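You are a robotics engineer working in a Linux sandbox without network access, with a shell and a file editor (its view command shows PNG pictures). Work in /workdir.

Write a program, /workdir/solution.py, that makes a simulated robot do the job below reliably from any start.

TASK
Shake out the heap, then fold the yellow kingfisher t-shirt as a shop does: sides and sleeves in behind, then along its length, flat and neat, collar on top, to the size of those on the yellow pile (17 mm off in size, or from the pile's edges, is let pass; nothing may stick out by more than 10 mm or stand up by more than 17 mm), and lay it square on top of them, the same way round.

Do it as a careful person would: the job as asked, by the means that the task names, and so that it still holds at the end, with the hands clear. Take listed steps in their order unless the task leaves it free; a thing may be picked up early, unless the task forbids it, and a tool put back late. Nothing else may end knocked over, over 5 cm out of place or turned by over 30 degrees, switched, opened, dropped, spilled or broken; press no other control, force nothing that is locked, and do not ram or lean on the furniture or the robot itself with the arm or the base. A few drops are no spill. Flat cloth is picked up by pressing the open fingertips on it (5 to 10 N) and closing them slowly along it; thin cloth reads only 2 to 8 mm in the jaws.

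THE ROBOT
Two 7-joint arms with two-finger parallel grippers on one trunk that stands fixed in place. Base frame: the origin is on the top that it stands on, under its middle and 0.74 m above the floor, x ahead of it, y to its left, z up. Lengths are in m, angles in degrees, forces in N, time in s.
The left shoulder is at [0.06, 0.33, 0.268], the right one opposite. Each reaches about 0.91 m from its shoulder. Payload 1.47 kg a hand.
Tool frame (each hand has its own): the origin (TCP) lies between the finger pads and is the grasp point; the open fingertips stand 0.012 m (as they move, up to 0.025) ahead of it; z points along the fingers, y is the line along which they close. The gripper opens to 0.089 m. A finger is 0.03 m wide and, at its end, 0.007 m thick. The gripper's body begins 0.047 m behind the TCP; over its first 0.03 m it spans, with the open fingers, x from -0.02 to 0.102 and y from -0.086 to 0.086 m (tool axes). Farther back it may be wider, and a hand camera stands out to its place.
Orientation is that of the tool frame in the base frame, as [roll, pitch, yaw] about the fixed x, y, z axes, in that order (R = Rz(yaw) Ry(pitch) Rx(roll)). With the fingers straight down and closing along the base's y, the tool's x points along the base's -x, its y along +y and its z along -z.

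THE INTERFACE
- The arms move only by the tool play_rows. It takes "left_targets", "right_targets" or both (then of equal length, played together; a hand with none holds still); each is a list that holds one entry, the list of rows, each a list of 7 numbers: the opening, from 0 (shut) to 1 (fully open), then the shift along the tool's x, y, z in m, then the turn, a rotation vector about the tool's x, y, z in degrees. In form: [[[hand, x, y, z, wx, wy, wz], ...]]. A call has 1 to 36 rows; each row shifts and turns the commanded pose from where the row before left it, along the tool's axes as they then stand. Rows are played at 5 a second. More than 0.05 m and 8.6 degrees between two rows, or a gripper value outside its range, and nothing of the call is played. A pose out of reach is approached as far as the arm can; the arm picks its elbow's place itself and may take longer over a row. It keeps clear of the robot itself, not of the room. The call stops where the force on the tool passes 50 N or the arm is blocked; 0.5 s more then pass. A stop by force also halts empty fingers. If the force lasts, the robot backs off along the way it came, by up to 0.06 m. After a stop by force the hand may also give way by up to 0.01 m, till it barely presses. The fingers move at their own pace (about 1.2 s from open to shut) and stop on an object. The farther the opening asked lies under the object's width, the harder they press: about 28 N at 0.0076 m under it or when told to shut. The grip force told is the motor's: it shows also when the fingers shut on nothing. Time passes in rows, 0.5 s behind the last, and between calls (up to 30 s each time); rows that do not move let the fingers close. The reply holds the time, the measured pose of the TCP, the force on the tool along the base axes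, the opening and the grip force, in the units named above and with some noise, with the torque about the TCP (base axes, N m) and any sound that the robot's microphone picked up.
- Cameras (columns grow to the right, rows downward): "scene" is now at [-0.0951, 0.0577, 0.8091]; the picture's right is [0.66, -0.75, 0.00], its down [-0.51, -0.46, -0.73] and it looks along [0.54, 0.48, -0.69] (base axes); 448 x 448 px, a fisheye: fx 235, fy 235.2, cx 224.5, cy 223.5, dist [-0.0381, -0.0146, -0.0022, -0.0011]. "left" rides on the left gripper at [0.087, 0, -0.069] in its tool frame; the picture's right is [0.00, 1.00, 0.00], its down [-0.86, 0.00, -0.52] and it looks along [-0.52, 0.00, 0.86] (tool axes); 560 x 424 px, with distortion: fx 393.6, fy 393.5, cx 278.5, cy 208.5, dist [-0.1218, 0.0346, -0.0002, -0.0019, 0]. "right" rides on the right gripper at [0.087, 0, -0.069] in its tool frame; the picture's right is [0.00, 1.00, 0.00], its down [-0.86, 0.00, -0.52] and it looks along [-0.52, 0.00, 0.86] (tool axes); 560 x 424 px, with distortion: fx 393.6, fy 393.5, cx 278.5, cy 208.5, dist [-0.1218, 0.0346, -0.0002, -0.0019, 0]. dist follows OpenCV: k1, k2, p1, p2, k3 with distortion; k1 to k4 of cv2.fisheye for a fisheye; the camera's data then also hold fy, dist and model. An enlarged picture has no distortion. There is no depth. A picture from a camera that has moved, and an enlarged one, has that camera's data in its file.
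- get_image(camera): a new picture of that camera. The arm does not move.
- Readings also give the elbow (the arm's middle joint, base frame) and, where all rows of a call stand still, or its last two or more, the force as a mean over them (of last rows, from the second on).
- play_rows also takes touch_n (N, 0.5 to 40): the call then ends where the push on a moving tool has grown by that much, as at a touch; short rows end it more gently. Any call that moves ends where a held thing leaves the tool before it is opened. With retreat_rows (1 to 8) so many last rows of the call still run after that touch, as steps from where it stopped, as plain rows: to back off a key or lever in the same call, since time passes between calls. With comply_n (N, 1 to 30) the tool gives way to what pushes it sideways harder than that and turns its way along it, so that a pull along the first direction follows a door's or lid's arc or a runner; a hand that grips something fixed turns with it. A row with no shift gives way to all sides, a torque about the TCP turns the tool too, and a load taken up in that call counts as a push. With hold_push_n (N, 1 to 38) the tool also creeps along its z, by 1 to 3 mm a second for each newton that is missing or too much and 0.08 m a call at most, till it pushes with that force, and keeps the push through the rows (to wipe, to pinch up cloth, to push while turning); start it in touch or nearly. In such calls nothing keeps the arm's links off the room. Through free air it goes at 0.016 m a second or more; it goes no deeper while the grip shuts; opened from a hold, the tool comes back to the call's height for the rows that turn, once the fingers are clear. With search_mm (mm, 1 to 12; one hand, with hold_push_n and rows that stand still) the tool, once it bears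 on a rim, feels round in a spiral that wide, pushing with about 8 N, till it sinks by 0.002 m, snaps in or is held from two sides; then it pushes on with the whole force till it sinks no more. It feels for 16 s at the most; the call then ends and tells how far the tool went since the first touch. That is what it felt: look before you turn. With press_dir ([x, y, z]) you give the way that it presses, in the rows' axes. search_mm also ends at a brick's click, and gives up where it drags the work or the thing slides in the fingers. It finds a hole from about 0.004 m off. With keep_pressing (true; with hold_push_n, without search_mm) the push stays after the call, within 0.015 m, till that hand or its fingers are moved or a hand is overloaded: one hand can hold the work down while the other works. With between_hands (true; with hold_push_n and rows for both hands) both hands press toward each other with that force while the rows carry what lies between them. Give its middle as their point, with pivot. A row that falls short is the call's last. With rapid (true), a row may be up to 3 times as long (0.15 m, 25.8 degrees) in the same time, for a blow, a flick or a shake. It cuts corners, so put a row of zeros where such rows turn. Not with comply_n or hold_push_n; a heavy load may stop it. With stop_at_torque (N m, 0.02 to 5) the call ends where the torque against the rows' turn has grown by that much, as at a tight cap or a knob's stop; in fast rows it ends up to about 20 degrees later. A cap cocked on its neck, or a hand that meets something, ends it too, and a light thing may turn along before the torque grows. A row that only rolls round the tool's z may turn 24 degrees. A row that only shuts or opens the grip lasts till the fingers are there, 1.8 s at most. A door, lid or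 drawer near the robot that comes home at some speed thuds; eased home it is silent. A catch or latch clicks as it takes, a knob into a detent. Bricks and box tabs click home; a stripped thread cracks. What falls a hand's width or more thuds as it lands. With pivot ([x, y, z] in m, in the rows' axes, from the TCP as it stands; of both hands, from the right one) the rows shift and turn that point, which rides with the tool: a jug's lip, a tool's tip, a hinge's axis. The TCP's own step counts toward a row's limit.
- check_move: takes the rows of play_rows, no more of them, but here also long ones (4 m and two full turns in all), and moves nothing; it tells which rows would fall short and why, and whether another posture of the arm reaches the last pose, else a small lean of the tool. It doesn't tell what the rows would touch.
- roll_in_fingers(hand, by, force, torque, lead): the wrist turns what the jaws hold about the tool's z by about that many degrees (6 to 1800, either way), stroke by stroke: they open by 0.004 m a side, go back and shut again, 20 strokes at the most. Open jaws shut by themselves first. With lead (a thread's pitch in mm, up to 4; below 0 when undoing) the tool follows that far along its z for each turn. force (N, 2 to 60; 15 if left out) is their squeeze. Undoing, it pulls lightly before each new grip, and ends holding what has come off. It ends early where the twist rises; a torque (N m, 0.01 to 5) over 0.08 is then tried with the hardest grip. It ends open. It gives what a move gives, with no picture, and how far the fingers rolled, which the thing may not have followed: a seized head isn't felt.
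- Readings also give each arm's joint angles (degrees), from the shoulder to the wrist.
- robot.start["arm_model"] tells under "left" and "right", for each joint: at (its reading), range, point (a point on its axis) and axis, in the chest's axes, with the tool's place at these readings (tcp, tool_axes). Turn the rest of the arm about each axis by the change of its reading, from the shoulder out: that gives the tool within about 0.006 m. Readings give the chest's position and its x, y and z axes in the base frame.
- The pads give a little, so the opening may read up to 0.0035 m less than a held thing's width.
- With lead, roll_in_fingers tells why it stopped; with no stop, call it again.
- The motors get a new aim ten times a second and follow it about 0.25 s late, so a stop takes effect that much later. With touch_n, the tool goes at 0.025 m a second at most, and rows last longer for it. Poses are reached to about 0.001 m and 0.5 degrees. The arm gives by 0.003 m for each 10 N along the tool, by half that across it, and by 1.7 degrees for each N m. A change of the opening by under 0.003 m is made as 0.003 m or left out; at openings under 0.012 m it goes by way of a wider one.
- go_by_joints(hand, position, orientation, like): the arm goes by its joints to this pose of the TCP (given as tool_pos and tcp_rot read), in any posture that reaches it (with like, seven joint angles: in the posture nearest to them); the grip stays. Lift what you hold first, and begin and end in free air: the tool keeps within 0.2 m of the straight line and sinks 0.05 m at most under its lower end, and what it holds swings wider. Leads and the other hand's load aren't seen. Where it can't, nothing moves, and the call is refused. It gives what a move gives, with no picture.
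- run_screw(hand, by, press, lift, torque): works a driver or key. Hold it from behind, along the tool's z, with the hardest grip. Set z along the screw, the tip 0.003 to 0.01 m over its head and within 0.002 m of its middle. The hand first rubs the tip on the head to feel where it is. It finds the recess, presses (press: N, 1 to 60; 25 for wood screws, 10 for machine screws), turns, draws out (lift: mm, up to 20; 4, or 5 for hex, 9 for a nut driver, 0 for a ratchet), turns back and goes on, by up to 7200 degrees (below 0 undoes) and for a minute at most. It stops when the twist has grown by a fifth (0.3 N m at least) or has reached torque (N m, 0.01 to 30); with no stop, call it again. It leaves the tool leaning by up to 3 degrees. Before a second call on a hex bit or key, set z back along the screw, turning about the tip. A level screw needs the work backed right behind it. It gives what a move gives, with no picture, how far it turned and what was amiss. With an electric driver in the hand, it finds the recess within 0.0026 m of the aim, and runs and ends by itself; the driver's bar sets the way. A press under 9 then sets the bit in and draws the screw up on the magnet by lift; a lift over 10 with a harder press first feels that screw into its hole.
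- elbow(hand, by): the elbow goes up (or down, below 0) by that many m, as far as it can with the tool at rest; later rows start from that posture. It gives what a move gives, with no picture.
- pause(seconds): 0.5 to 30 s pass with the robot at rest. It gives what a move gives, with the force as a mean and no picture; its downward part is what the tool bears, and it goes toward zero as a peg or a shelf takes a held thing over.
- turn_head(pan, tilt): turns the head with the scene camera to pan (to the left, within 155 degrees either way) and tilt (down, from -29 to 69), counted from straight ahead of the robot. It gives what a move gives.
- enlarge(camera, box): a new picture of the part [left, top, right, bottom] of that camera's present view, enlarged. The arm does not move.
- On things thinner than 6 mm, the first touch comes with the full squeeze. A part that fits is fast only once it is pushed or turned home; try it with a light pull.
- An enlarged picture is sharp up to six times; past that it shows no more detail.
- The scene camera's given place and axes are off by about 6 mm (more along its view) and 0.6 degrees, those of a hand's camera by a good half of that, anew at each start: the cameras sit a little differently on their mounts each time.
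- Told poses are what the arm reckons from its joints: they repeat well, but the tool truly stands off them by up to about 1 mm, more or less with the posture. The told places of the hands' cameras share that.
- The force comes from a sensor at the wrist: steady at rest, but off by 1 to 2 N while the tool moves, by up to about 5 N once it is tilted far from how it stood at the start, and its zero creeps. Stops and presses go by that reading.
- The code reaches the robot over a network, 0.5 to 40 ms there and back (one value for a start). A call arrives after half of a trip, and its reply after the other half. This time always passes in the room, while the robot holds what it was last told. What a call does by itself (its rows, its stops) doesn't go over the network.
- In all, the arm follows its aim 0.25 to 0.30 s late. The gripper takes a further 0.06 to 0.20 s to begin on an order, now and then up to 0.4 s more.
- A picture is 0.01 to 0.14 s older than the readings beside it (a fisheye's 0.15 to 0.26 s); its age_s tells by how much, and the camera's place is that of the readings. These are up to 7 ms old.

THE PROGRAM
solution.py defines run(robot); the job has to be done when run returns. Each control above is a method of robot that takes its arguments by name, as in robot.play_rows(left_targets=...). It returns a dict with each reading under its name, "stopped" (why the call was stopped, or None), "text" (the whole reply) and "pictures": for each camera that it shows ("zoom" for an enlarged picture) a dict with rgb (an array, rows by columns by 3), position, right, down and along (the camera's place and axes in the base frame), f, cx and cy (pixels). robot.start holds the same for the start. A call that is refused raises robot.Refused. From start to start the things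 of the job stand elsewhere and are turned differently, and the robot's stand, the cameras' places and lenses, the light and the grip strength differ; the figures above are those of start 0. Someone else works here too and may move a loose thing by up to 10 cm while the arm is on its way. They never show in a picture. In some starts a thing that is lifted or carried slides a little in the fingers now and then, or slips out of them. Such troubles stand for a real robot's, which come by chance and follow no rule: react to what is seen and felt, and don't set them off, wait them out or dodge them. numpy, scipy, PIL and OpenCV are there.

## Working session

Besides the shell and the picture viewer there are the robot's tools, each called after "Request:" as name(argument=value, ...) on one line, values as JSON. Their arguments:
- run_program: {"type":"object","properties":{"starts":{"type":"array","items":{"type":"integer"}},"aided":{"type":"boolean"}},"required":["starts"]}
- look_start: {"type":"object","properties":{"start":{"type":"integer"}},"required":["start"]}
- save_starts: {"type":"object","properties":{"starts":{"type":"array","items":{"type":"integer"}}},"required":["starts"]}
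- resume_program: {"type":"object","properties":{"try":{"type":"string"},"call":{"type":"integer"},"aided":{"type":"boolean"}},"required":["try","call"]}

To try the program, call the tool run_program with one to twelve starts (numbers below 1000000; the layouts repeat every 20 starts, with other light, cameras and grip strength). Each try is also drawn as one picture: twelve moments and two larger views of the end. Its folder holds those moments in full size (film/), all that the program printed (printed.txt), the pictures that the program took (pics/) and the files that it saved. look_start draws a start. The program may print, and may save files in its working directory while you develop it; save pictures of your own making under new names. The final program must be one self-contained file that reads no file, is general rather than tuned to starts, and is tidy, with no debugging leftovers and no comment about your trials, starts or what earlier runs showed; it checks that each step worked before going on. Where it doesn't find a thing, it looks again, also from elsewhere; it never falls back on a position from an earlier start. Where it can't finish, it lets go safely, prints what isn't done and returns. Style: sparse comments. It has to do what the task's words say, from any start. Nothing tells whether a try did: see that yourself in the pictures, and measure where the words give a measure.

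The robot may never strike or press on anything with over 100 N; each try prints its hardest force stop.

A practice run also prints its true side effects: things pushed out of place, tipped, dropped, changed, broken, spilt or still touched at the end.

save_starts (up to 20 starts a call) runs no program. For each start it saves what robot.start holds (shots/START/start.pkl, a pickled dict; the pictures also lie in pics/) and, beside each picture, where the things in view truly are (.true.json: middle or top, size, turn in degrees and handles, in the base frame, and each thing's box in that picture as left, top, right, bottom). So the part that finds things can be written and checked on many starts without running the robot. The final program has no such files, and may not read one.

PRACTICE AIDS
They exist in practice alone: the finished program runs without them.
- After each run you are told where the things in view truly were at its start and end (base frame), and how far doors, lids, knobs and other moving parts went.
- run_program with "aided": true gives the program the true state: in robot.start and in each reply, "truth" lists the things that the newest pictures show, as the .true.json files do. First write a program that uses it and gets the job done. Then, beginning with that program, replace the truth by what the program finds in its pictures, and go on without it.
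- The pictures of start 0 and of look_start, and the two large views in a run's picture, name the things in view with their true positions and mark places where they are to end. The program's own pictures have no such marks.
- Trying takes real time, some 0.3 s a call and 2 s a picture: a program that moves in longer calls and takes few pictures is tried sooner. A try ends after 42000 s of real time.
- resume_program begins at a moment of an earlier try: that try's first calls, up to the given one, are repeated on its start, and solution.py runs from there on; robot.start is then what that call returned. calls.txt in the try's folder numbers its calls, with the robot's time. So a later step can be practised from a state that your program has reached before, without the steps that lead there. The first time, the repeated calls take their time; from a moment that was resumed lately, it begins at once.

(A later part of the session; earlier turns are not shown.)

```bash
cd /workdir && cat dev/job.py
```

```text
def tip_pose(xy, z, yaw, lean=(0, 0), gap=0.0):
    """The pose that has the fingertips at this place."""
    return np.r_[np.r_[xy, z] - TIP * frame(yaw, *lean)[:, 2], yaw, lean, gap / FULL]


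def view_pose(xy, yaw):
    """The pose that has the hand's camera straight above this place."""
    lean = -20 * unit(yaw)
    return np.r_[np.r_[xy, 0.47] - frame(yaw, *lean) @ EYE, yaw, lean, 1.0]


def abreast(stations, twist):
    """Poses for hands side by side. A station: x, y, z, heading from right to left, half the span, lean ahead."""
    stations = np.array(stations, float)
    steps = [np.linspace(a, b, 2 + int(abs(b[3] - a[3]) // 25))[1:] for a, b in zip(stations, stations[1:])]
    return {h: np.array([P((x, y) + SIDE[h] * half * unit(across), z, across + 90 + SIDE[h] * twist,
                           lean * unit(across - 90), 0) for x, y, z, across, half, lean in [stations[0], *(s for part in steps for s in part)]])
            for h in HANDS}


def shoulder_pose(h, tip, axis, hang, slopes):
    """A hand at a shoulder of the folded shirt, which lies along the axis (hang 0) or hangs (hang 1).

    slopes: the angles between the fingers and the cloth while it lies and while it hangs.
    """
    s = SIDE[h]
    slope = np.interp(hang**0.85, (0, 1), slopes)
    r = rz(axis) @ about([0, 1, 0], 85 * hang) @ frame(90 * s - s * SKEW, *unit(-s * SKEW) * (90 - slope))
    lean = lean_of(r)
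    return tip_pose(tip[:2], tip[2], nearest(yaw_of(r, lean), 180 + axis - s * (90 + SKEW * (1 - hang))), lean)


def drawn_off(pose, away):
    """Poses in which the fingers open and wipe the cloth's edge flat as they leave along this heading."""
    steps = ((0.005, 0.001, 0.12), (0.01, 0.002, 0.24), (0.015, 0.003, 0.34), (0.022, 0.004, 0.34),
             (0.03, 0.009, 0.34), (0.035, 0.04, 0.34), (0.035, 0.08, 0.34))
    upright = -max(pose[4], 0)
    return [pose + np.r_[unit(away) * d, z, 0, upright * np.interp(z, (0.009, 0.08), (0, 1)), 0, grip] for d, z, grip in steps]


class Pile(collections.namedtuple("Pile", "frame length width top")):
    def clearance(self, points):
        """How far the points lie to the right of the pile's board."""
        return -self.frame.of(points)[..., 1] - self.width / 2 - BOARD_RIM

    def has_moved(self, cam):
        rim = np.array([self.frame.at(u * self.length, v * self.width) for u, v in ((-0.4, -0.5), (0.5, -0.5), (0.5, 0.5), (-0.4, 0.5))])
        share = bare_share(cam, filled(rim, -0.006) & ~filled(rim, -0.022), self.top); log("wood", cam.name, round(share, 3))
        return share > 0.22


class Folder(Bot):
    pile = cam = outline = trail = None
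    shakes = doubted = 0
    stacked = False

    def look_down(self, xy, yaws=(90, 270, 180)):
        h = "left" if xy[1] > -0.05 else "right"
        poses = [view_pose(xy, yaw) for yaw in yaws]
        pose = max(poses, key=lambda p: min(self.plan({h: [p, p]}, (0,))[1], 0.03))
        self.park([OTHER[h]])
        self.stage({h: [pose, pose]}, (0,))
        return self.look(h)

    def tune_cameras(self):
        self.take(self.robot.turn_head(pan=0, tilt=62))
        self.park()
        self.head = self.look("scene")
        cams = [self.zoom([(x, y + d, 0) for x in (0.1, 0.55) for d in (-0.2, 0.2)]) for y in (0.15, -0.15)]
        for xy, yaw in (((0.38, -0.2), 90), ((0.42, -0.14), 270), ((0.33, 0.1), 270), ((0.36, 0.08), 90)):
            cams.append(self.look_down(xy, [yaw]))
        self.fix = calibrate(cams)

    def find_pile(self):
        def piles(cam, z):
            return [hull(o) for o in blobs(cloth_mask(cam, z), 0.01) if on_board(cam, o, z)]

        places = ([self.pile.frame.origin] if self.pile else []) + LOOKOUTS
        for xy in places:
            top = self.look_down(xy)
            found = piles(top, 0.05)
            if found and np.linalg.norm(found[0].mean(0) - xy) > 0.03:
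                top = self.look_down(found[0].mean(0))
                found = piles(top, 0.05)
            if found:
                z = height_of(top, self.look_down(found[0].mean(0) - (0, 0.12)), found[0], 0.05)
                self.pile = Pile(*folded_shirt(hull(top.on_plane(top.project(raised(found[0], 0.05)), z)[:, :2])), z)
                log("pile", self.pile.frame.origin.round(4), round(self.pile.frame.angle, 1), np.round(self.pile[1:], 4))
                return
        raise Upset("the yellow pile was not found")

    def loose_cloth(self, cam, z):
        """The camera's plan of yellow cloth other than the pile."""
        f, length, width, top = self.pile
        box = [(*f.at(u * length, v * width), h) for u in (-0.58, 0.58) for v in (-0.58, 0.58) for h in (0, top + 0.05 * self.stacked)]
        return cloth_mask(cam, z) & ~filled(hull(cam.on_plane(cam.project(box), z)[:, :2]))

    def survey(self, z=0.005):
        """Finds the shirt's outline, taking its rim to lie at height z."""
        self.park()
        self.cam = self.look("scene")
        if self.pile.has_moved(self.cam):
            self.find_pile()
            self.park()
        found = blobs(self.loose_cloth(self.cam, z))
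        if found:
            self.cam = self.zoom(raised(found[0], z))
            found = blobs(self.loose_cloth(self.cam, z))
        for xy in LOOKOUTS[::-1]:
            if not found:
                self.cam = self.look_down(xy)
                found = blobs(self.loose_cloth(self.cam, z))
        if not found:
            raise Upset("the shirt was not found")
        self.outline = found[0]
        show(self, "survey")
        return self.outline

    def has_moved(self):
        """Whether cloth shows outside the outline, unless a second survey has borne that outline out."""
        cam = self.zoom(raised(np.vstack([self.outline - 0.06, self.outline + 0.06]), 0))
        near = filled(self.outline, 0.12) & ~filled(self.outline, 0.015)
        if np.linalg.norm(self.outline.mean(0) - self.doubted) < 0.005 or not blobs(self.loose_cloth(cam, 0.005) & near, 0.0005):
            return False
        self.doubted = self.outline.mean(0)
        return True

    def pinch(self, spots, then, thick=False):
        """Takes the cloth by its edge: the inner finger holds it down while the outer one comes along the table.

        spots: hand -> the inner finger's place, the heading into the cloth and the opening. The postures are
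        chosen to suit the poses in `then`; gives the half turns of the wrists that these need.
        """
        tilts, give, rise = ((8, 12), (-0.002, 0.003), 0.003) if thick else ((3, 3), (-0.004, 0.012), 0)
        middle = np.mean([spot[0] for spot in spots.values()], 0)

        def pose(h, shut=0.0, up=0.0, deeper=0.0):
            at, inward, jaw = spots[h]
            n, gap, tilt = unit(inward), (jaw + deeper) * (1 - shut), np.interp(shut, (0, 0.75), tilts)
            z = up - 0.0014 + (gap / 2 + 0.007) * math.radians(tilt) + np.interp(shut, (0.4, 0.8), (0, rise))
            return tip_pose(at + n * (deeper - gap / 2), z, yaw[h], n * tilt, gap)

        def start(h):
            out = pose(h)[:2] - middle
            x, y = middle + out * max(1, 0.12 / np.linalg.norm(out))
            return P((x, y) if x > 0.22 else (0.22, np.clip(y, -0.12, 0.12)), 0.15, yaw[h], (0, 0), 0.4)

        yaw = {h: nearest(spots[h][1] + 90, then[h][0][3], 180) for h in spots}
        turns = self.stage({h: [start(h), pose(h, up=0.05), pose(h), *then[h]] for h in spots})
        yaw = {h: yaw[h] + turns[h] for h in spots}
        self.go({h: [pose(h, up=0.06), pose(h, up=0.035)] for h in spots})
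        if self.has_moved():
            raise Hitch("the shirt was moved")
        rest = {h: self.force(h)[2] for h in spots}
        todo = list(spots)
        for deeper in (0, 0.005, 0.011):
            self.go({h: [pose(h, 0, up, deeper) for up in (0.03, 0.016, 0.008, 0)] for h in todo}); show(self, "pressed")
            if not thick and any(self.force(h)[2] - rest[h] > 21 for h in todo):
                raise Upset("something hard lies under the fingers")
            ease = {h: np.clip((self.force(h)[2] - rest[h] - 7) / 2500, *give) for h in todo}
            for h in todo: dbg_look(self, h)
            try:
                self.play({h: [pose(h, t, ease[h], deeper) for t in np.r_[np.arange(7) / 8, 1, 1]] for h in todo})
            except Stopped:
                left = {h: 1 - self.opening(h) / (spots[h][2] + deeper) for h in todo}
                self.play({h: [pose(h, t, ease[h] + 0.002, deeper) for t in (left[h], (left[h] + 1) / 2, 1, 1)] for h in todo})
            for _ in range(2):
                dragging = [h for h in todo if self.last[h + "_grasp_force"] < (10 if self.opening(h) > 0.0035 else 3)]
                if dragging:
                    show(self, "still closing")
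                    self.play({h: [self.aim[h] + 0.0012 * UP] * 3 for h in dragging})
            show(self, "shut", True)
            todo = [h for h in todo if self.opening(h) < 0.001]
            if not todo:
                self.trail = {h: [] for h in spots}
                return turns
            log("MISS", todo)
            self.go({h: self.pose(h) + 0.03 * UP for h in todo})
        raise Hitch("the fingers did not catch the cloth")

    def holds(self, h):
        return self.grip[h] < 0.05 and self.opening(h) > 0.0004

    def carry(self, goals, turns, step=0.04, **opts):
        paths = self.route({h: np.array(g) + YAW * turns[h] for h, g in goals.items()}, step)
        try:
            self.play(paths, **opts)
        finally:
            reached = np.argmin(sum(np.linalg.norm(np.array(p)[:, :3] - self.pos(h), axis=1) for h, p in paths.items()))
            self.trail = {h: self.trail[h] + p[:reached + 1] for h, p in paths.items()}
        if not all(self.holds(h) for h in goals):
            raise Hitch("the cloth slipped out of the fingers")

    def release(self, away):
        self.trail = None
        try:
            self.go({h: drawn_off(self.aim[h], a) for h, a in away.items()})
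        except Stopped:
            self.drop()

    def let_go(self):
        """Takes what the hands still hold back the way it came, and leaves it on the table."""
        with contextlib.suppress(Upset, self.robot.Refused):
            if self.trail and self.trail["left"] and any(self.holds(h) for h in HANDS):
                self.go({h: poses[::-1] for h, poses in self.trail.items()})
        with contextlib.suppress(Upset, self.robot.Refused):
            self.drop()

    def rise(self):
        """Takes the low hands up and away from the trunk."""
        low = {h: self.pose(h) for h in HANDS if self.pos(h)[2] < 0.15}
        if low:
            self.go({h: [P(z=max(p[2], 0.1)), P((max(p[0], 0.26 + 0.3 * abs(p[1])), p[1]), 0.18, lean=(0, 0))] for h, p in low.items()})

    def drop(self):
        self.trail = None
        self.go({h: P(grip=0.36) for h in HANDS}, wait=2)
        self.rise()

    def shake_out(self):
        above = self.look_down(self.outline.mean(0))
        self.park()
        outline = (blobs(filled(self.outline, 0.005) & cloth_mask(above, 0.008)) or [self.outline])[0]
        ends = far_ends(outline, self.pile.clearance, 2 * HEM_HALF if self.shakes % 3 == 2 else 1.0)
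        thick = self.shakes > 0 and filled(outline).sum() * CELL**2 < 0.055
        spots = {h: (p + 0.02 * unit(a), a, 0.033) for h, (p, a) in zip(HANDS, ends)}
        left, right = (spots[h][0] for h in HANDS)
        half, y = max(np.linalg.norm(left - right) / 2, 0.1), -0.025

        def at(x, z, lean=0):
            return x, y, z, 90, half, lean

        lift = [(*(left + right) / 2, 0.12, nearest(heading(left - right), 75), half, 0), at(0.42, 0.5)]
        turns = self.pinch(spots, abreast(lift + [(x, y, z, 90, 0.235, lean) for x, z, lean in (OUTWARD[0], *INWARD[1:])], 0), thick)
        self.carry(abreast(lift, 0), turns, 0.048)
        slack = self.force("right")[1] - self.force("left")[1]
        while half < 0.26 and self.force("right")[1] - self.force("left")[1] < slack + 1.8:
            half += 0.015
            self.carry(abreast([at(0.42, 0.5)], 0), turns)
        show(self, "stretched %.3f" % half)
        half -= 0.012
        self.carry(abreast([at(0.42, z) for z in (0.5, 0.38, 0.5, 0.5, 0.38, 0.5, 0.5)], 0), turns, 0.13, rapid=True)
        sheet = np.array([(0.42, y + v, z) for v in (-0.1, 0.1) for z in (0.3, 0.44)])
        share = print_share(self.zoom(sheet + (0, 0, 0.03)), sheet); log("cuff print share", share)
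        self.carry(abreast([at(*station) for station in (OUTWARD if share > 0.01 else INWARD)], 0), turns); show(self, "cuffs laid")
        self.drop()
        self.shakes += 1

    def lay_by_hem(self, f, hem_half, across):
        """Hangs the shirt by its hem and lays it face down. If the other side faces the trunk, it is laid
        sideways instead, so that the hands can change corners; then the answer is False."""
        uv = f.of(self.outline)
        uv = uv[(uv[:, 0] < 0.06) & (np.abs(uv[:, 1]) < hem_half + 0.03)]
        across = nearest(f.angle + 90, across, 180)
        spots = {}
        for h in HANDS:
            s = SIDE[h] * round(unit(across) @ f.V)
            v = edge_at(uv, s, 0.025) - s * 0.012
            spots[h] = (f.at(edge_at(uv[:, ::-1], -1, v - s * 0.006) + 0.019, v), f.angle, JAW + 0.002)
        left, right = (spots[h][0] for h in HANDS)
        span = np.linalg.norm(left - right) / 2
        half = min(span + 0.008, HEM_HALF - 0.01)
        lift = [(*(left + right) / 2, 0.08, across, span, 0), (0.45, MIDDLE_Y, 0.5, 90, half, 10)]
        # The left cuff needs room for a finger between itself and the board.
        shy = np.clip(0.05 - self.pile.clearance((0.435, MIDDLE_Y + 0.254)), 0, 0.06); log("shy", shy)
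        bed = Frame((0.135, MIDDLE_Y - 0.3 * shy), -math.degrees(0.7 * shy / 0.333))
        down = [(*bed.at(u, 0), z, bed.angle + 90, half, lean) for u, z, lean in ((0.425, 0.45, 20), (0.215, 0.24, 0), (0, 0.03, -35))]
        aside = [(0.34, y, z, 0, half, lean) for y, z, lean in ASIDE]
        turns = self.pinch(spots, abreast(lift + down + lift[1:] + (aside if abs(across - 90) < 60 else []), 90))
        self.carry(abreast(lift, 90), turns)
        self.carry(abreast([(0.45, MIDDLE_Y, z, 90, half, 10) for z in (0.58, 0.58, 0.5, 0.58, 0.5, 0.5, 0.5)], 90), turns, 0.13, rapid=True)
        sheet = np.array([(0.46, MIDDLE_Y + y, z) for y in (-0.11, 0.11) for z in (0.08, 0.42)])
        share = print_share(self.zoom(sheet), sheet); log("print share", share)
        facing = share > 0.004
        self.carry(abreast(lift[1:] + (down if facing else aside), 90), turns); show(self, "hem laid")
        if facing:
            self.drop()
        else:
            self.release(dict.fromkeys(HANDS, 90))
            self.rise()
        return facing

    def lies_flat(self):
        """Whether the shirt lies spread and face down before the trunk, its hem nearest."""
        hem = find_hem(self.outline)
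        if not hem or abs(nearest(hem[0].angle, 0)) > 12:
            return False
        f, width, length = body_of(self.outline, 0.22)
        uv = f.of(self.outline)
        neck = [uv[s * uv[:, 1] > 0.02, 0].max() for s in (1, -1)]
        log("flat?", f.origin.round(4), round(f.angle, 1), round(width, 4), np.round(neck, 4))
        return (abs(width / (2 * HEM_HALF) - 1.02) < 0.05 and 1.35 < min(neck) / (2 * HEM_HALF) < 1.47
                and f.origin[0] < 0.14 and abs(f.origin[1] - MIDDLE_Y) < 0.03 and self.pile.clearance(self.outline).min() > 0.026
                and print_share(self.cam, raised(self.outline, 0)) < 0.002)

    def spread(self):
        """Shakes the shirt out and lays it flat."""
        tries, across = 4, 75
        for _ in range(12):
            self.survey()
            if self.shakes and self.lies_flat():
                return
            hem = self.shakes and tries and find_hem(self.outline)
            if hem:
                tries -= 1
                across = 75 if self.lay_by_hem(*hem, across) else 180
            else:
                self.shake_out()
                tries, across = 4, 75
        raise Upset("the shirt could not be spread out")

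    def press_sleeves(self):
        f, _, length = body_of(self.outline, 0.22)
        cloth = filled(self.outline)
        spots = ((0.089, 0.16), (0.124, 0.165), (0.159, 0.17), (0.114, 0.205), (0.144, 0.205))
        places = {h: [f.at(length - u, s * v) for u, v in spots] for h, s in SIDE.items()}
        places = {h: [p for p in ps if cloth[cells(p)] and self.pile.clearance(p) > 0.03] for h, ps in places.items()}
        self.pat({h: ps for h, ps in places.items() if ps}, {h: f.angle + 25 * s for h, s in SIDE.items()}, 0.002, 0.035)

    def pat(self, places, angle, z, clear, lean=(0, 0), staged=False):
        """Presses the cloth down to height z at these places, the fingers side by side across the angle."""
        if not staged:
            self.stage({h: [tip_pose(ps[0], z + 0.12, angle[h] + 180, lean)] + [tip_pose(p, z, angle[h] + 180, lean) for p in ps]
                        for h, ps in places.items()})
        with contextlib.suppress(Stopped):
            self.go({h: [tip_pose(p, t, nearest(angle[h], self.pose(h)[3], 180), lean, 0.014)
                         for p in ps for t in (clear, clear - 0.001, z + 0.011, z, z, clear)] for h, ps in places.items()}, 0.045)
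        self.go({h: P(z=z + 0.15) for h in places}); show(self, "patted")

    def fold_side(self, s):
        """Folds the right (-1) and then the left (1) side over, with its sleeve."""
        f, width, length = body_of(self.survey(), 0.22)
        uv = f.of(self.outline)
        wanted = self.pile.width + 0.001
        if s < 0:
            hem_v, top_v = -wanted / 2, -wanted / 2
        else:
            hem_v, top_v = edge_at(uv, -1, 0.03, 0.02) + wanted, edge_at(uv, -1, 0.37, 0.03) + wanted
        line = Frame(f.at(0.03, hem_v), heading(f.at(0.37, top_v) - f.at(0.03, hem_v)))
        log("side", s, f.origin.round(4), round(f.angle, 1), round(width, 4), round(length, 4), "line", line.at(0, 0).round(4), line.at(0.34, 0).round(4))
        v = edge_at(uv, s, 0.025) - s * 0.019
        hem = f.at(edge_at(uv[:, ::-1], -1, v) + 0.02, v)
        corner, inward, jaw = self.outline[np.argmax(uv @ (0.25, s))], f.angle - s * 60, JAW
        cuff = corner + 0.017 * unit(inward) + 0.013 * unit(inward - s * 90)
        if s * f.of(corner)[1] < edge_at(uv, s, 0.2) * s + 0.058:
            # The sleeve is curled under: it goes over as it lies, held by its rolled edge.
            corner, inward, jaw = f.at(length - 0.115, edge_at(uv, s, length - 0.115)), f.angle - s * 97, JAW + 0.006; log("CURLED")
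            cuff = corner + 0.021 * unit(inward)
        log("clearance", self.pile.clearance(corner))
        if self.pile.clearance(corner) < 0.023:
            raise Upset("the sleeve lies too near the pile")
        near = "left" if s > 0 else "right"
        past_base = np.interp(np.linalg.norm(hem - SHOULDER[near]), (0.165, 0.195), (30, 0)); log("past base", past_base)
        spots = {near: (cuff, inward, jaw), OTHER[near]: (hem, f.angle - s * (90 + past_base), JAW)}
        log("   cuff", f.of(corner).round(4), "hem", f.of(hem).round(4))

        def arc(h, lean):
            at, inward, _ = spots[h]
            slack, end = (CUFF_SLACK, 0.012 if s < 0 else 0.02) if h == near else (HEM_SLACK, 0.012)
            r = s * line.of(at)[1] - slack
            skew = nearest(inward - line.angle + s * 90, 0)
            return [tip_pose(at - s * line.V * r * (1 - math.cos(math.pi * t)),
                             0.72 * r * math.sin(math.pi * t) + end * min(1, 2 * t) + 0.002,
                             nearest(inward + 90, 180, 180) - 2 * skew * t, s * line.V * lean * t) for t in np.arange(1, 13) / 12]

        options = [{near: arc(near, a), OTHER[near]: arc(OTHER[near], b)} for a, b in ((25, 12), (25, 0), (12, 0), (0, 0))]
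        paths = max(options, key=lambda paths: min(self.plan(paths)[1], 0.015))
        self.carry(paths, self.pinch(spots, paths), 0.048); show(self, "folded")
        self.release({h: 2 * line.angle - spots[h][1] + 180 for h in HANDS})
        self.go({OTHER[near]: P((0.25, -0.2 * s), 0.2, lean=(0, 0)), near: P(lean=(0, 0))})
        places = ((0.069, 0.022), (0.104, 0.022), (0.139, 0.022), (0.089, 0.067), (0.124, 0.067), (0.159, 0.067), (0.109, 0.112), (0.144, 0.112))
        self.pat({near: [line.at(length - 0.03 - u, -s * v) for u, v in places]}, {near: line.angle},
                 0.004 if s < 0 else 0.006, 0.045, staged=True)

    def fold_up(self):
        """Draws the shirt out by its shoulders, folds them back onto the hem and creases the fold."""
        f, width, length = body_of(self.survey(0.003), 0.4)
        uv = f.of(self.outline)
        log("strip", f.origin.round(4), round(f.angle, 1), round(width, 4), round(length, 4), [(u, round(edge_at(uv, 1, u), 4), round(edge_at(uv, -1, u), 4)) for u in (0.02, 0.1, 0.2, 0.3, 0.35, 0.4)])
        if abs(width - self.pile.width - 0.007) > 0.016 or np.ptp(uv[:, 1]) > self.pile.width + 0.026 or length < 0.41:
            raise Upset("the sides are not folded to the pile's width")
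        beyond, out = 0.047, 0.25 - f.origin[0]
        held = {h: edge_at(uv, s, length - 0.06) - s * 0.024 for h, s in SIDE.items()}
        lines = {h: min(edge_at(uv[:, ::-1], 1, v) - 0.025, length - 0.034) for h, v in held.items()}; log("lines", {h: round(length - u, 4) for h, u in lines.items()})

        def poses(g, h, stations):
            return [tip_pose(g.at(u, held[h]), z, g.angle + 180 + 90 * SIDE[h], lean * g.U) for u, z, lean in stations]

        def over(g, h, line):
            end = length - beyond - line
            return poses(g, h, ((line - 0.03, 0.075, 0), (line - 0.1, 0.09, 5), (line - 0.25, 0.08, 10),
                                (end + 0.05, 0.06, 15), (end + 0.012, 0.035, 20), (end, 0.02, 20)))

        draw = {h: poses(f, h, ((u + 0.01, 0.02, -3), (u + out, 0.04, 0))) for h, u in lines.items()}
        g = Frame(f.at(out, 0), f.angle)
        turns = self.pinch({h: (f.at(lines[h], v), f.angle + 180, 0.04) for h, v in held.items()},
                           {h: draw[h] + over(g, h, lines[h]) for h in HANDS})
        self.carry(draw, turns); show(self, "drawn")
        found = blobs(self.loose_cloth(self.zoom([(*g.at(u, v), 0) for u in (-0.06, 0.3) for v in (-0.14, 0.14)]), 0.005))
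        if not found or abs(g.of(found[0])[:, 0].min()) > 0.04:
            raise Upset("the shirt did not follow when it was drawn out")
        # The shirt swings toward the hand with the deeper bite; that hand has to stop short by as much.
        g = body_of(found[0], 0.2)[0]
        line, ahead = np.mean(list(lines.values())), g.U @ (self.pos("left") - self.pos("right"))[:2] / 2
        log("hem now", g.origin, g.angle, ahead)
        self.carry({h: over(g, h, line + s * ahead) for h, s in SIDE.items()}, turns); show(self, "collar folded")
        for h in HANDS: dbg_look(self, h)
        self.release(dict.fromkeys(HANDS, g.angle + 180))
        self.rise()
        g, _, length = body_of(self.survey(0.012), 0.17); log("before crease", g.origin, g.angle, length)
        self.pat({"right": [g.at(length - 0.012, v) for v in (0.016, -0.016, 0.048, -0.048, 0.078, -0.078)]},
                 {"right": g.angle}, 0.006, 0.045)

    def stack(self):
        """Takes all layers beside the collar and lays the shirt on the pile."""
        self.find_pile()
        self.survey(0.01)
        self.look_down(self.outline.mean(0)); self.park()  #DBG
        f, length, width = folded_shirt(hull(self.outline))
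        f = Frame(f.origin, nearest(f.angle, 0, 180))
        log("package", f.origin.round(4), round(f.angle, 1), round(width, 4), round(length, 4))
        if abs(length - self.pile.length - 0.004) > 0.02:
            raise Upset("the shirt is not folded to the pile's length")
        hang, half = length - 0.042, self.pile.width / 2 - 0.023
        spots = {h: (f.at(length / 2 - hang, s * half), f.angle - SKEW * s, 0.046) for h, s in SIDE.items()}
        pile, top = self.pile.frame, self.pile.top + 0.007

        def lay(h, g, z, slopes):
            poses = [shoulder_pose(h, (*g.at(length / 2, SIDE[h] * half), top + hang + 0.035), g.angle, 1, slopes)]
            for t in np.arange(13) / 12:
                back, up = np.abs(unit(90 - 90 * t)) ** 1.2
                tip = (*g.at(length / 2 - hang * back, SIDE[h] * half), z + 0.007 + (hang - 0.012) * up)
                poses.append(shoulder_pose(h, tip, g.angle, 1 - t, slopes))
            return poses

        lift = {h: lay(h, f, 0, (80, 0))[-2::-2] for h in HANDS}
        down = {"left": lay("left", pile, top, (110, 0)), "right": lay("right", pile, top, (78, -30))}
        away = {h: pile.angle + 180 - SKEW * s for h, s in SIDE.items()}
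        turns = self.pinch(spots, {h: lift[h] + down[h][1::3] + drawn_off(down[h][-1], away[h])[4:] for h in HANDS}, True)
        for h in HANDS: dbg_look(self, h)
        self.carry(lift, turns, 0.04); show(self, "lifted")
        sheet = [(*f.at(length / 2, v), z) for v in (-0.13, 0.13) for z in (0.03, 0.32)]
        cam = self.zoom(sheet + [(*f.at(-length / 2, v), 0) for v in (-0.13, 0.13)])
        if blobs(self.loose_cloth(cam, 0) & ~filled(hull(cam.on_plane(cam.project(sheet))[:, :2]), 0.01), 0.008):
            raise Hitch("the fingers did not catch all layers")
        self.carry({h: down[h][:1] * 3 for h in HANDS}, turns, 0.03)
        if self.pile.has_moved(self.zoom([(*pile.at(u, v), z) for u in (-0.15, 0.15) for v in (-0.13, 0.13) for z in (0, 0.15)])):
            raise Hitch("the pile was moved")
        self.carry(down, turns, 0.03); show(self, "laid", True)
        for h in HANDS: dbg_look(self, h)
        self.stacked = True
        self.release(away); show(self, "released", True)
        self.go({"left": P(pile.at(0.03, 0.1), 0.25, lean=(0, 0)), "right": P((0.4, 0.05), 0.25, lean=(0, 0))})
        end_views(self)  #DBG

    def smooth(self):
        """Pats the shirt flat on the pile, as deep as a first press shows that it gives."""
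        pile, z = self.pile.frame, self.pile.top + 0.026
        self.park(["right"])
        poses = [tip_pose(pile.at(0.03, 0), z + up, pile.angle + 180, gap=0.014) for up in (0.12, 0.04)]
        turn = self.stage({"left": poses})["left"]
        self.go({"left": poses[1] + YAW * turn})
        rest = self.force("left")[2]
        while self.force("left")[2] < rest + 4 and z > self.pile.top + 0.006:
            z -= 0.002
            self.go({"left": tip_pose(pile.at(0.03, 0), z, pile.angle + 180 + turn, gap=0.014)}); show(self, "felt %.3f" % z)
        self.go({"left": poses[1] + YAW * turn})
        rows = ((0.092, (0, 0.035, -0.035, 0.07, -0.07), 0), (0.055, (0.07, 0.025, -0.025, -0.07), 0), (0.018, (-0.07, -0.025, 0.025, 0.07), 0),
                (-0.02, (0.07, 0.025, -0.025, -0.07), -5), (-0.057, (-0.07, -0.035, 0.035, 0.07), -12), (-0.088, (0.07, 0.042, -0.042, -0.07), -15))
        for u, vs, lean in rows:
            self.pat({"left": [pile.at(u, v) for v in vs]}, {"left": pile.angle}, z + 0.002 - lean * 0.0002, z + 0.04, (lean, 0), lean == 0)

    def faults(self):
        """What keeps the shirt from lying square on the pile, as seen from above."""
        f, length, width, top = self.pile
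        cam = self.look_down(f.origin)
        self.park()
        found = [o for o in blobs(cloth_mask(cam, top + 0.02), 0.01) if np.linalg.norm(o.mean(0) - f.origin) < 0.1]
        if not found or blobs(self.loose_cloth(self.look("scene"), 0.005)):
            return ["the shirt does not lie on the pile"]
        uv = f.of(found[0])
        over = np.r_[uv.max(0), -uv.min(0)] - np.array([length, width] * 2) / 2; log("over", over.round(4), print_share(cam, raised(found[0], top + 0.02)))
        return ["the shirt is not square with the pile's edges"] * int(np.abs(over).max() > 0.02)

    def fold_and_stack(self):
        """After a hitch that left the shirt as it was, that step is done again; after other upsets, all of them."""
        steps = [self.spread, self.press_sleeves, lambda: self.fold_side(-1), lambda: self.fold_side(1), self.fold_up, self.stack]
        step = upsets = 0
        step = self.first  #DBG
        while step < len(steps):
            if step > self.final: return  #DBG
            dump(self, "before %s clock %.1f" % (NAMES[step], self.last["clock"]))  #DBG
            try:
                steps[step]()
                step, self.shunned = step + 1, []
            except (Upset, self.robot.Refused) as why:
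                log("UPSET in", NAMES[step], why); show(self, "upset", True); dbg_look(self, "scene")
                upsets += 1
                if upsets > RETRIES:
                    raise
                before = self.outline
                self.let_go()
                if not (isinstance(why, Hitch) and step and same_shape(before, self.survey())):
                    step = 0
```

```bash
cd /workdir && cat dev/base.py dev/arm.py dev/stage.py
```

```text
import collections
import contextlib
import copy
import itertools
import math
import numpy as np
import cv2
from scipy import ndimage
from scipy.optimize import least_squares
from scipy.spatial import cKDTree
from scipy.spatial.transform import Rotation as Rot

HANDS = ("left", "right")
SIDE = {"left": 1, "right": -1}
SHOULDER = {"left": np.array([0.06, 0.33]), "right": np.array([0.06, -0.33])}
WALL_X = -0.115
TIP = 0.025
FULL = 0.0887
EYE = np.array([0.087, 0, -0.069])
EYE_AXES = np.array([[0, 1, 0], [-0.856, 0, -0.517], [-0.517, 0, 0.856]])
DOWN = np.diag([-1.0, 1.0, -1.0])
HEM_HALF = 0.158
OTHER = {"left": "right", "right": "left"}
JAW = 0.03
MIDDLE_Y = -0.012
CUFF_SLACK, HEM_SLACK = 0.004, -0.002
SKEW = 18
RETRIES = 6
BOARD_RIM = 0.052
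LOOKOUTS = [(0.35, 0.41), (0.35, 0.65), (0.38, -0.2), (0.36, 0.1)]
OUTWARD = [(0.26, 0.47, -20), (0.25, 0.38, -20), (0.38, 0.26, -10), (0.53, 0.19, 0), (0.49, 0.12, 0), (0.45, 0.04, 0)]
INWARD = [(0.58, 0.42, 10), (0.58, 0.3, 10), (0.4, 0.2, -10), (0.23, 0.2, -28), (0.25, 0.04, -25)]
ASIDE = [(-0.13, 0.46, 40), (-0.12, 0.33, 28), (-0.05, 0.2, 15), (0.05, 0.09, 5), (0.13, 0.042, 0)]
UP, YAW, GRIP = np.eye(7)[[2, 3, 6]]


class Upset(Exception):
    """A step did not go as it should have."""


class Hitch(Upset):
    """An upset that may have left the shirt as it was."""


class Stopped(Hitch):
    """A move ended early."""


def rz(deg):
    return Rot.from_euler("z", deg, degrees=True).as_matrix()


def about(axis, deg):
    axis = np.asarray(axis, float)
    return Rot.from_rotvec(axis / np.linalg.norm(axis) * math.radians(deg)).as_matrix()


def frame(yaw, lean_x=0.0, lean_y=0.0):
    """Tool axes: fingers down and turned by yaw, then swung toward +x and +y by the leans."""
    return Rot.from_rotvec([lean_y, -lean_x, 0], degrees=True).as_matrix() @ rz(yaw) @ DOWN


def unit(deg):
    return np.array([math.cos(math.radians(deg)), math.sin(math.radians(deg))])


def heading(v):
    return math.degrees(math.atan2(v[1], v[0]))


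def lean_of(r):
    z = r[:, 2]
    return z[:2] / max(np.hypot(z[0], z[1]), 1e-9) * math.degrees(math.acos(np.clip(-z[2], -1, 1)))


def yaw_of(r, lean):
    return heading(-((frame(0, *lean) @ DOWN).T @ r[:, 0]))


def nearest(angle, to, period=360.0):
    return angle + period * round((to - angle) / period)


class Cam:
    def __init__(self, pic, name, opening=0.0):
        self.name = name
        self.rgb = np.asarray(pic["rgb"])
        self.pos = np.array(pic["position"], float)
        u, _, vt = np.linalg.svd(np.array([pic["right"], pic["down"], pic["along"]], float))
        self.R = u @ vt
        self.f = np.array([pic["f"], pic.get("fy", pic["f"])], float)
        self.c = np.array([pic["cx"], pic["cy"]], float)
        self.model = pic.get("model")
        self.dist = np.array(pic.get("dist", [0] * 5), float)
        self.clear = np.ones(self.rgb.shape[:2], np.uint8)
        if name != "scene":
            self.hide_fingers(opening)

    def hide_fingers(self, opening):
        tip = TIP - 0.013 * (opening / FULL) ** 3 + 0.003
        for s in (1, -1):
            box = [[x, s * (opening / 2 + y), z] for x in (-0.03, 0.017)
                   for y, z in ((-0.003, tip), (0.011, tip), (-0.003, -0.035), (0.035, -0.02), (0.045, -0.035))]
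            px = self.project(self.pos + (np.array(box) - EYE) @ EYE_AXES.T @ self.R)
            cv2.fillConvexPoly(self.clear, cv2.convexHull(px.round().astype(np.int32)), 0)

    def corrected(self, fix):
        """fix: shift (m) and turn (rad) of the mount, in camera axes for a hand and base axes for the head."""
        axes = np.eye(3) if self.name == "scene" else self.R.T
        cam = copy.copy(self)
        cam.pos = self.pos + axes @ fix[:3]
        cam.R = self.R @ Rot.from_rotvec(axes @ fix[3:]).as_matrix().T
        return cam

    def project(self, pts):
        q = (np.asarray(pts, float) - self.pos) @ self.R.T
        k = self.dist
        z = np.maximum(q[..., 2], 1e-6)
        x, y = q[..., 0] / z, q[..., 1] / z
        r2 = x * x + y * y
        if self.model == "fisheye":
            r = np.sqrt(r2) + 1e-12
            t = np.arctan(r)
            s = t * (1 + k[0] * t**2 + k[1] * t**4 + k[2] * t**6 + k[3] * t**8) / r
            u, v = x * s, y * s
        else:
            r2 = np.minimum(r2, 2.0)
            s = 1 + k[0] * r2 + k[1] * r2**2 + k[4] * r2**3
            u = x * s + 2 * k[2] * x * y + k[3] * (r2 + 2 * x * x)
            v = y * s + k[2] * (r2 + 2 * y * y) + 2 * k[3] * x * y
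        return np.stack([u, v], -1) * self.f + self.c

    def rays(self, px):
        px = np.asarray(px, float).reshape(-1, 1, 2)
        K = np.array([[self.f[0], 0, self.c[0]], [0, self.f[1], self.c[1]], [0, 0, 1]])
        if self.model == "fisheye":
            n = cv2.fisheye.undistortPoints(px, K, self.dist[:4])
        else:
            n = cv2.undistortPointsIter(px, K, self.dist, None, None, (3, 20, 1e-9))
        d = np.c_[n.reshape(-1, 2), np.ones(len(px))] @ self.R
        return d / np.linalg.norm(d, axis=1, keepdims=True)

    def on_plane(self, px, z=0.0):
        d = self.rays(px)
        return self.pos + d * ((z - self.pos[2]) / d[:, 2])[:, None]


class Bot:
    """A hand's pose is [x, y, z, yaw, lean_x, lean_y, grip]; its yaw runs on without wrapping."""

    def __init__(self, robot):
        self.robot = robot
        self.last = dict(robot.start)
        chest = np.array(self.last["chest position"], float)
        self.arms = {h: Arm(h, self.last.get("arm_model", MODEL)[h], chest) for h in HANDS}
        self.grip, self.aim, self.head = {}, {}, None
        self.twists, self.shunned = dict.fromkeys(HANDS, np.inf), []
        self.fix = {name: np.zeros(6) for name in ("scene", *HANDS)}
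        for h in HANDS:
            g = self.opening(h) / FULL
            self.grip[h] = min(g, 1.0) if g > 0.2 else 0.0

    def pos(self, h):
        return np.array(self.last[h + "_tool_pos"], float)

    def rot(self, h):
        return Rot.from_euler("xyz", self.last[h + "_tcp_rot"], degrees=True).as_matrix()

    def force(self, h):
        return np.array(self.last[h + "_ft_force"], float)

    def opening(self, h):
        return float(self.last[h + "_opening"])

    def pose(self, h):
        """Where the hand is; while it is pushed off its aim, that aim."""
        aim = self.aim.get(h)
        if aim is not None and np.linalg.norm(self.force(h)) > 2 and np.linalg.norm(aim[:3] - self.pos(h)) < 0.01:
            return aim.copy()
        p, r = self.pos(h), self.rot(h)
        lean = lean_of(r)
        mid = heading(p[:2] - SHOULDER[h]) + 180 + SIDE[h] * self.last[h + "_joint angles"][6]
        return np.array([*p, nearest(yaw_of(r, lean), mid), *lean, self.grip[h]])

    def take(self, reply):
        self.last.update(reply)
        return reply

    def play(self, paths, **opts):
        """paths: hand -> poses, one a row."""
        n = max(map(len, paths.values()))
        paths = {h: [self.pose(h), *p] + [p[-1]] * (n - len(p)) for h, p in paths.items()}
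        for h, path in paths.items():
            elbow = self.arms[h].follow(np.array([self.last[h + "_joint angles"]]), path, [0])[1][0, :, 3, 0]
            if elbow.min() < min(WALL_X - 0.01, elbow[0] - 0.003):
                log("ELBOW", h, elbow.round(3))
                raise Upset("the elbow would come too near the wall")
        for i in range(0, n, 36):
            args = {}
            for h, path in paths.items():
                rows = []
                for a, b in zip(path[i:i + 36], path[i + 1:i + 37]):
                    r = frame(*a[3:6])
                    turn = Rot.from_matrix(r.T @ frame(*b[3:6])).as_rotvec(degrees=True)
                    rows.append([float(v) for v in (np.clip(b[6], 0, 1), *r.T @ (b[:3] - a[:3]), *turn)])
                args[h + "_targets"] = [rows]
                self.grip[h], self.aim[h] = rows[-1][0], np.array(b)
            reply = self.take(self.robot.play_rows(**args, **opts))
            short = max(np.linalg.norm(self.aim[h][:3] - self.pos(h)) for h in paths)
            if short > 0.008 and not reply["stopped"]: log("SHORT", round(short, 3), [l for l in reply["text"].split("\n") if "reach" in l])  #DBG
            if reply["stopped"] or short > 0.025:
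                self.aim = {}
                if "blocked" in (reply["stopped"] or "blocked"):
                    self.shunned.append(dict(self.twists))
                log("STOPPED", reply["text"])
                raise Stopped(f"a move ended early ({reply['stopped'] or 'it fell short'})")

    def route(self, goals, step=0.048, turn=8.2, start=None):
        """Rows through the goals (hand -> pose or list of poses; nan keeps a value), the hands in step."""
        goals = {h: np.atleast_2d(np.array(g, float)) for h, g in goals.items()}
        now = start or {h: self.pose(h) for h in goals}
        paths = {h: [] for h in goals}
        for k in range(max(map(len, goals.values()))):
            nxt, n = {}, 1
            for h, g in goals.items():
                g = g[min(k, len(g) - 1)]
                nxt[h] = np.where(np.isnan(g), now[h], g)
                d = nxt[h] - now[h]
                swing = math.hypot(abs(d[3]) + 0.3 * np.hypot(d[4], d[5]) * (abs(d[3]) > 5), np.hypot(d[4], d[5]))
                n = max(n, math.ceil(np.linalg.norm(d[:3]) / step), math.ceil(swing / turn))
            for h in goals:
                paths[h] += [now[h] + (nxt[h] - now[h]) * t / n for t in range(1, n + 1)]
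            now = nxt
        return paths

    def go(self, goals, step=0.048, turn=8.2, wait=0, **opts):
        paths = self.route(goals, step, turn)
        self.play({h: p + [p[-1]] * wait for h, p in paths.items()}, **opts)

    def jump(self, h, pose, q):
        angles = Rot.from_matrix(frame(*pose[3:6])).as_euler("xyz", degrees=True)
        return self.take(self.robot.go_by_joints(hand=h, position=pose[:3].tolist(), orientation=angles.tolist(),
                                                 like=np.asarray(q, float).tolist()))

    def plan(self, goals, flips=(0, 180)):
        goals = {h: np.array(g, float) for h, g in goals.items()}
        rows = self.route(goals, 0.04, 10, start={h: g[0] for h, g in goals.items()})
        rows = {h: [goals[h][0]] + r for h, r in rows.items()}
        return choose_postures(self.arms, rows, flips, self.shunned)

    def jumps(self, places):
        """places: hand -> pose and posture. Each arm goes by its joints as soon as the other is out of its way."""
        todo = list(places) * 2
        while todo:
            h = todo.pop(0)
            try:
                self.jump(h, *places[h])
                todo = [k for k in todo if k != h]
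            except self.robot.Refused as why:
                log("REFUSED", h, why)
                if h not in todo:
                    self.go({h: places[h][0]})

    def stage(self, goals, flips=(0, 180)):
        """Goes to the first of the goals in postures that suit them all; gives the turn to add to their yaws."""
        choice, room = self.plan(goals, flips)
        log("stage room %.3f" % room, {h: (q.round().tolist(), t) for h, (q, t) in choice.items()})
        if room < -0.02:
            raise Upset("the shirt lies out of the arms' reach")
        self.twists = {h: choice[h][0][2] if h in choice else np.inf for h in HANDS}
        self.jumps({h: (goals[h][0] + YAW * turn, q) for h, (q, turn) in choice.items()})
        return {h: 180 * round((self.pose(h)[3] - goals[h][0][3]) / 180) for h in goals}

    def park(self, hands=HANDS):
        rest = {h: P([0.40, 0.47 * SIDE[h]], 0.3, 180, (0, 0)) for h in hands}
        away = [h for h in hands if np.linalg.norm(self.pos(h) - rest[h][:3]) > 0.02]
        away.sort(key=lambda h: -SIDE[h] * self.pos(h)[1])
        self.jumps({h: (rest[h], [-22, -20, 0, 125, 0, 75, -22]) for h in away})

    def look(self, name):
        pic = self.robot.get_image(camera=name)["pictures"][name]
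        return Cam(pic, name, self.opening(name) if name in HANDS else 0).corrected(self.fix[name])

    def zoom(self, points):
        """The head camera's enlarged picture of these places."""
        px = self.head.corrected(self.fix["scene"]).project(points)
        full = min(self.head.rgb.shape[:2])
        size = np.clip(np.ptp(px, axis=0).max() + 16, full / 5, full)
        corner = np.clip((px.min(0) + px.max(0) - size) / 2, 0, full - size)
        box = [int(c) for c in (*corner, *corner + size)]
        return Cam(self.robot.enlarge(camera="scene", box=box)["pictures"]["zoom"], "scene").corrected(self.fix["scene"])


def P(xy=(np.nan, np.nan), z=np.nan, yaw=np.nan, lean=(np.nan, np.nan), grip=np.nan):
    return np.array([xy[0], xy[1], z, yaw, lean[0], lean[1], grip], float)


class Arm:
    """Kinematics of one arm, for many postures at once."""

    RADII = np.array([.07, .07, .06, .06, .06, .055, .05, .05, .05, .05, .05, .05, .05, .045, .03, .025])

    def __init__(self, hand, model, chest):
        self.hand = hand
        self.at = np.array(model["at"], float)
        self.range = np.array(model["range"], float)
        self.point = np.array(model["point"], float) + chest
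        self.axis = np.array(model["axis"], float)
        self.axis /= np.linalg.norm(self.axis, axis=1, keepdims=True)
        self.tcp = np.array(model["tcp"], float) + chest
        self.tool = np.array(model["tool_axes"], float).T

    def forward(self, q):
        n = len(q)
        turns = Rot.from_rotvec((np.radians(q - self.at)[..., None] * self.axis).reshape(-1, 3))
        turns = turns.as_matrix().reshape(n, 7, 3, 3)
        r, t = np.tile(np.eye(3), (n, 1, 1)), np.zeros((n, 3))
        points, axes = [], []
        for i in range(7):
            points.append(r @ self.point[i] + t)
            axes.append(r @ self.axis[i])
            r = r @ turns[:, i]
            t = points[-1] - r @ self.point[i]
        return r @ self.tcp + t, r @ self.tool, np.stack(points, 1), np.stack(axes, 1)

    def toward(self, q, pos, rot, steps, free=1.0):
        for _ in range(steps):
            p, r, points, axes = self.forward(q)
            err = np.c_[pos - p, Rot.from_matrix(rot @ r.transpose(0, 2, 1)).as_rotvec()]
            jt = np.concatenate([np.cross(axes, p[:, None] - points), axes], 2) * np.reshape(free, (-1, 1))
            dq = (jt @ np.linalg.solve(jt.transpose(0, 2, 1) @ jt + 1e-5 * np.eye(6), err[..., None]))[..., 0]
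            q = q + np.degrees(dq / np.maximum(1, np.abs(dq).max(1, keepdims=True) / 0.3))
        return q, np.linalg.norm(err[:, :3], axis=1) + 0.2 * np.linalg.norm(err[:, 3:], axis=1)

    def postures(self, pose, yaws, twists):
        s, az = SIDE[self.hand], heading(pose[:2] - SHOULDER[self.hand])
        q = np.array([[-s * az - t, -10, t, 125, 0, 60, s * (y - az - 180)] for y, t in zip(yaws, twists)])
        rot = np.array([frame(y, *pose[4:6]) for y in yaws])
        return self.toward(q, pose[:3], rot, 25, [1, 1, 0, 1, 1, 1, 1])[0]

    def balls(self, q):
        p, r, j, _ = self.forward(q)
        z = r[:, :, 2]
        upper = [j[:, 1] + t * (j[:, 3] - j[:, 1]) for t in (0, .33, .66, 1)]
        fore = [j[:, 3] + t * (j[:, 5] - j[:, 3]) for t in (.25, .5, .75, 1)]
        hand = [p - d * z for d in (.27, .23, .19, .15, .11, .07, .02)]
        return np.stack(upper + fore + hand + [p + r @ [.087, 0, -.069]], 1)

    def follow(self, q, rows, flips):
        """Least room (m) that each posture has left along the rows, and where its links pass."""
        room, track = np.full(len(q), 1.0), []
        spin = np.array([rz(-f) for f in flips])
        for row in rows:
            q, miss = self.toward(q, row[:3], frame(*row[3:6]) @ spin, 3)
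            c = self.balls(q)
            joints = np.minimum(q - self.range[:, 0], self.range[:, 1] - q).min(1)
            base = np.linalg.norm(c[:, 8:, :2] - SHOULDER[self.hand], axis=2) - self.RADII[8:] - 0.07
            room = np.min([
                room, 0.1 - 10 * miss, 0.002 * (joints - 4), 0.003 * (q[:, 3] - 22), 0.003 * (np.abs(q[:, 5]) - 6),
                c[:, 3, 0] - WALL_X, c[:, 3, 2] - 0.3, c[:, -1, 2] - 0.02, base.min(1),
                (np.linalg.norm(c[:, 2:, :2], axis=2) - self.RADII[2:]).min(1) - 0.04], 0)
            track.append(c)
        return room, np.stack(track, 1)


def choose_postures(arms, rows, flips, shunned):
    """Start posture and half turn of the wrist for each hand that leave most room along the rows."""
    options = {}
    for h, path in rows.items():
        mid = heading(path[0][:2] - SHOULDER[h]) + 180
        turns = sorted({nearest(path[0][3] + f, mid) - path[0][3] for f in flips})
        turn, twist = np.array([(f, t) for f in turns for t in (-50, -25, 0, 25, 50, 75)], float).T
        q = arms[h].postures(path[0], path[0][3] + turn, twist)
        room, track = arms[h].follow(q, path, turn)
        cost = 1e-4 * np.abs(twist - 10) + 3e-5 * np.abs(q[:, 6]) + sum(0.015 * (np.abs(twist - t[h]) < 13) for t in shunned)
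        options[h] = (q, turn, room, track, cost)
    if len(rows) == 1:
        (h, (q, turn, room, _, cost)), = options.items()
        i = int(np.argmax(np.minimum(room, 0.04) - cost))
        return {h: (q[i], turn[i])}, room[i]
    a, b = options["left"], options["right"]
    gaps = np.array([np.linalg.norm(track[None, :, :, None] - b[3][:, :, None], axis=-1).min(1) for track in a[3]])
    gaps -= Arm.RADII[:, None] + Arm.RADII
    links = np.minimum(gaps[:, :, 3:8].min((2, 3)), gaps[..., 3:8].min((2, 3)))
    rooms = np.array(np.broadcast_arrays(a[2][:, None], b[2][None], gaps.min((2, 3))))
    score = np.minimum(rooms.min(0), 0.03) + 0.5 * (np.minimum(rooms, 0.04).sum(0) + np.minimum(links, 0.065)) - a[4][:, None] - b[4][None]
    i, j = np.unravel_index(np.argmax(score), score.shape)
    log("   rooms", rooms[:, i, j].round(3), "links", links[i, j].round(3))
    return {"left": (a[0][i], a[1][i]), "right": (b[0][j], b[1][j])}, rooms[:, i, j].min()
```

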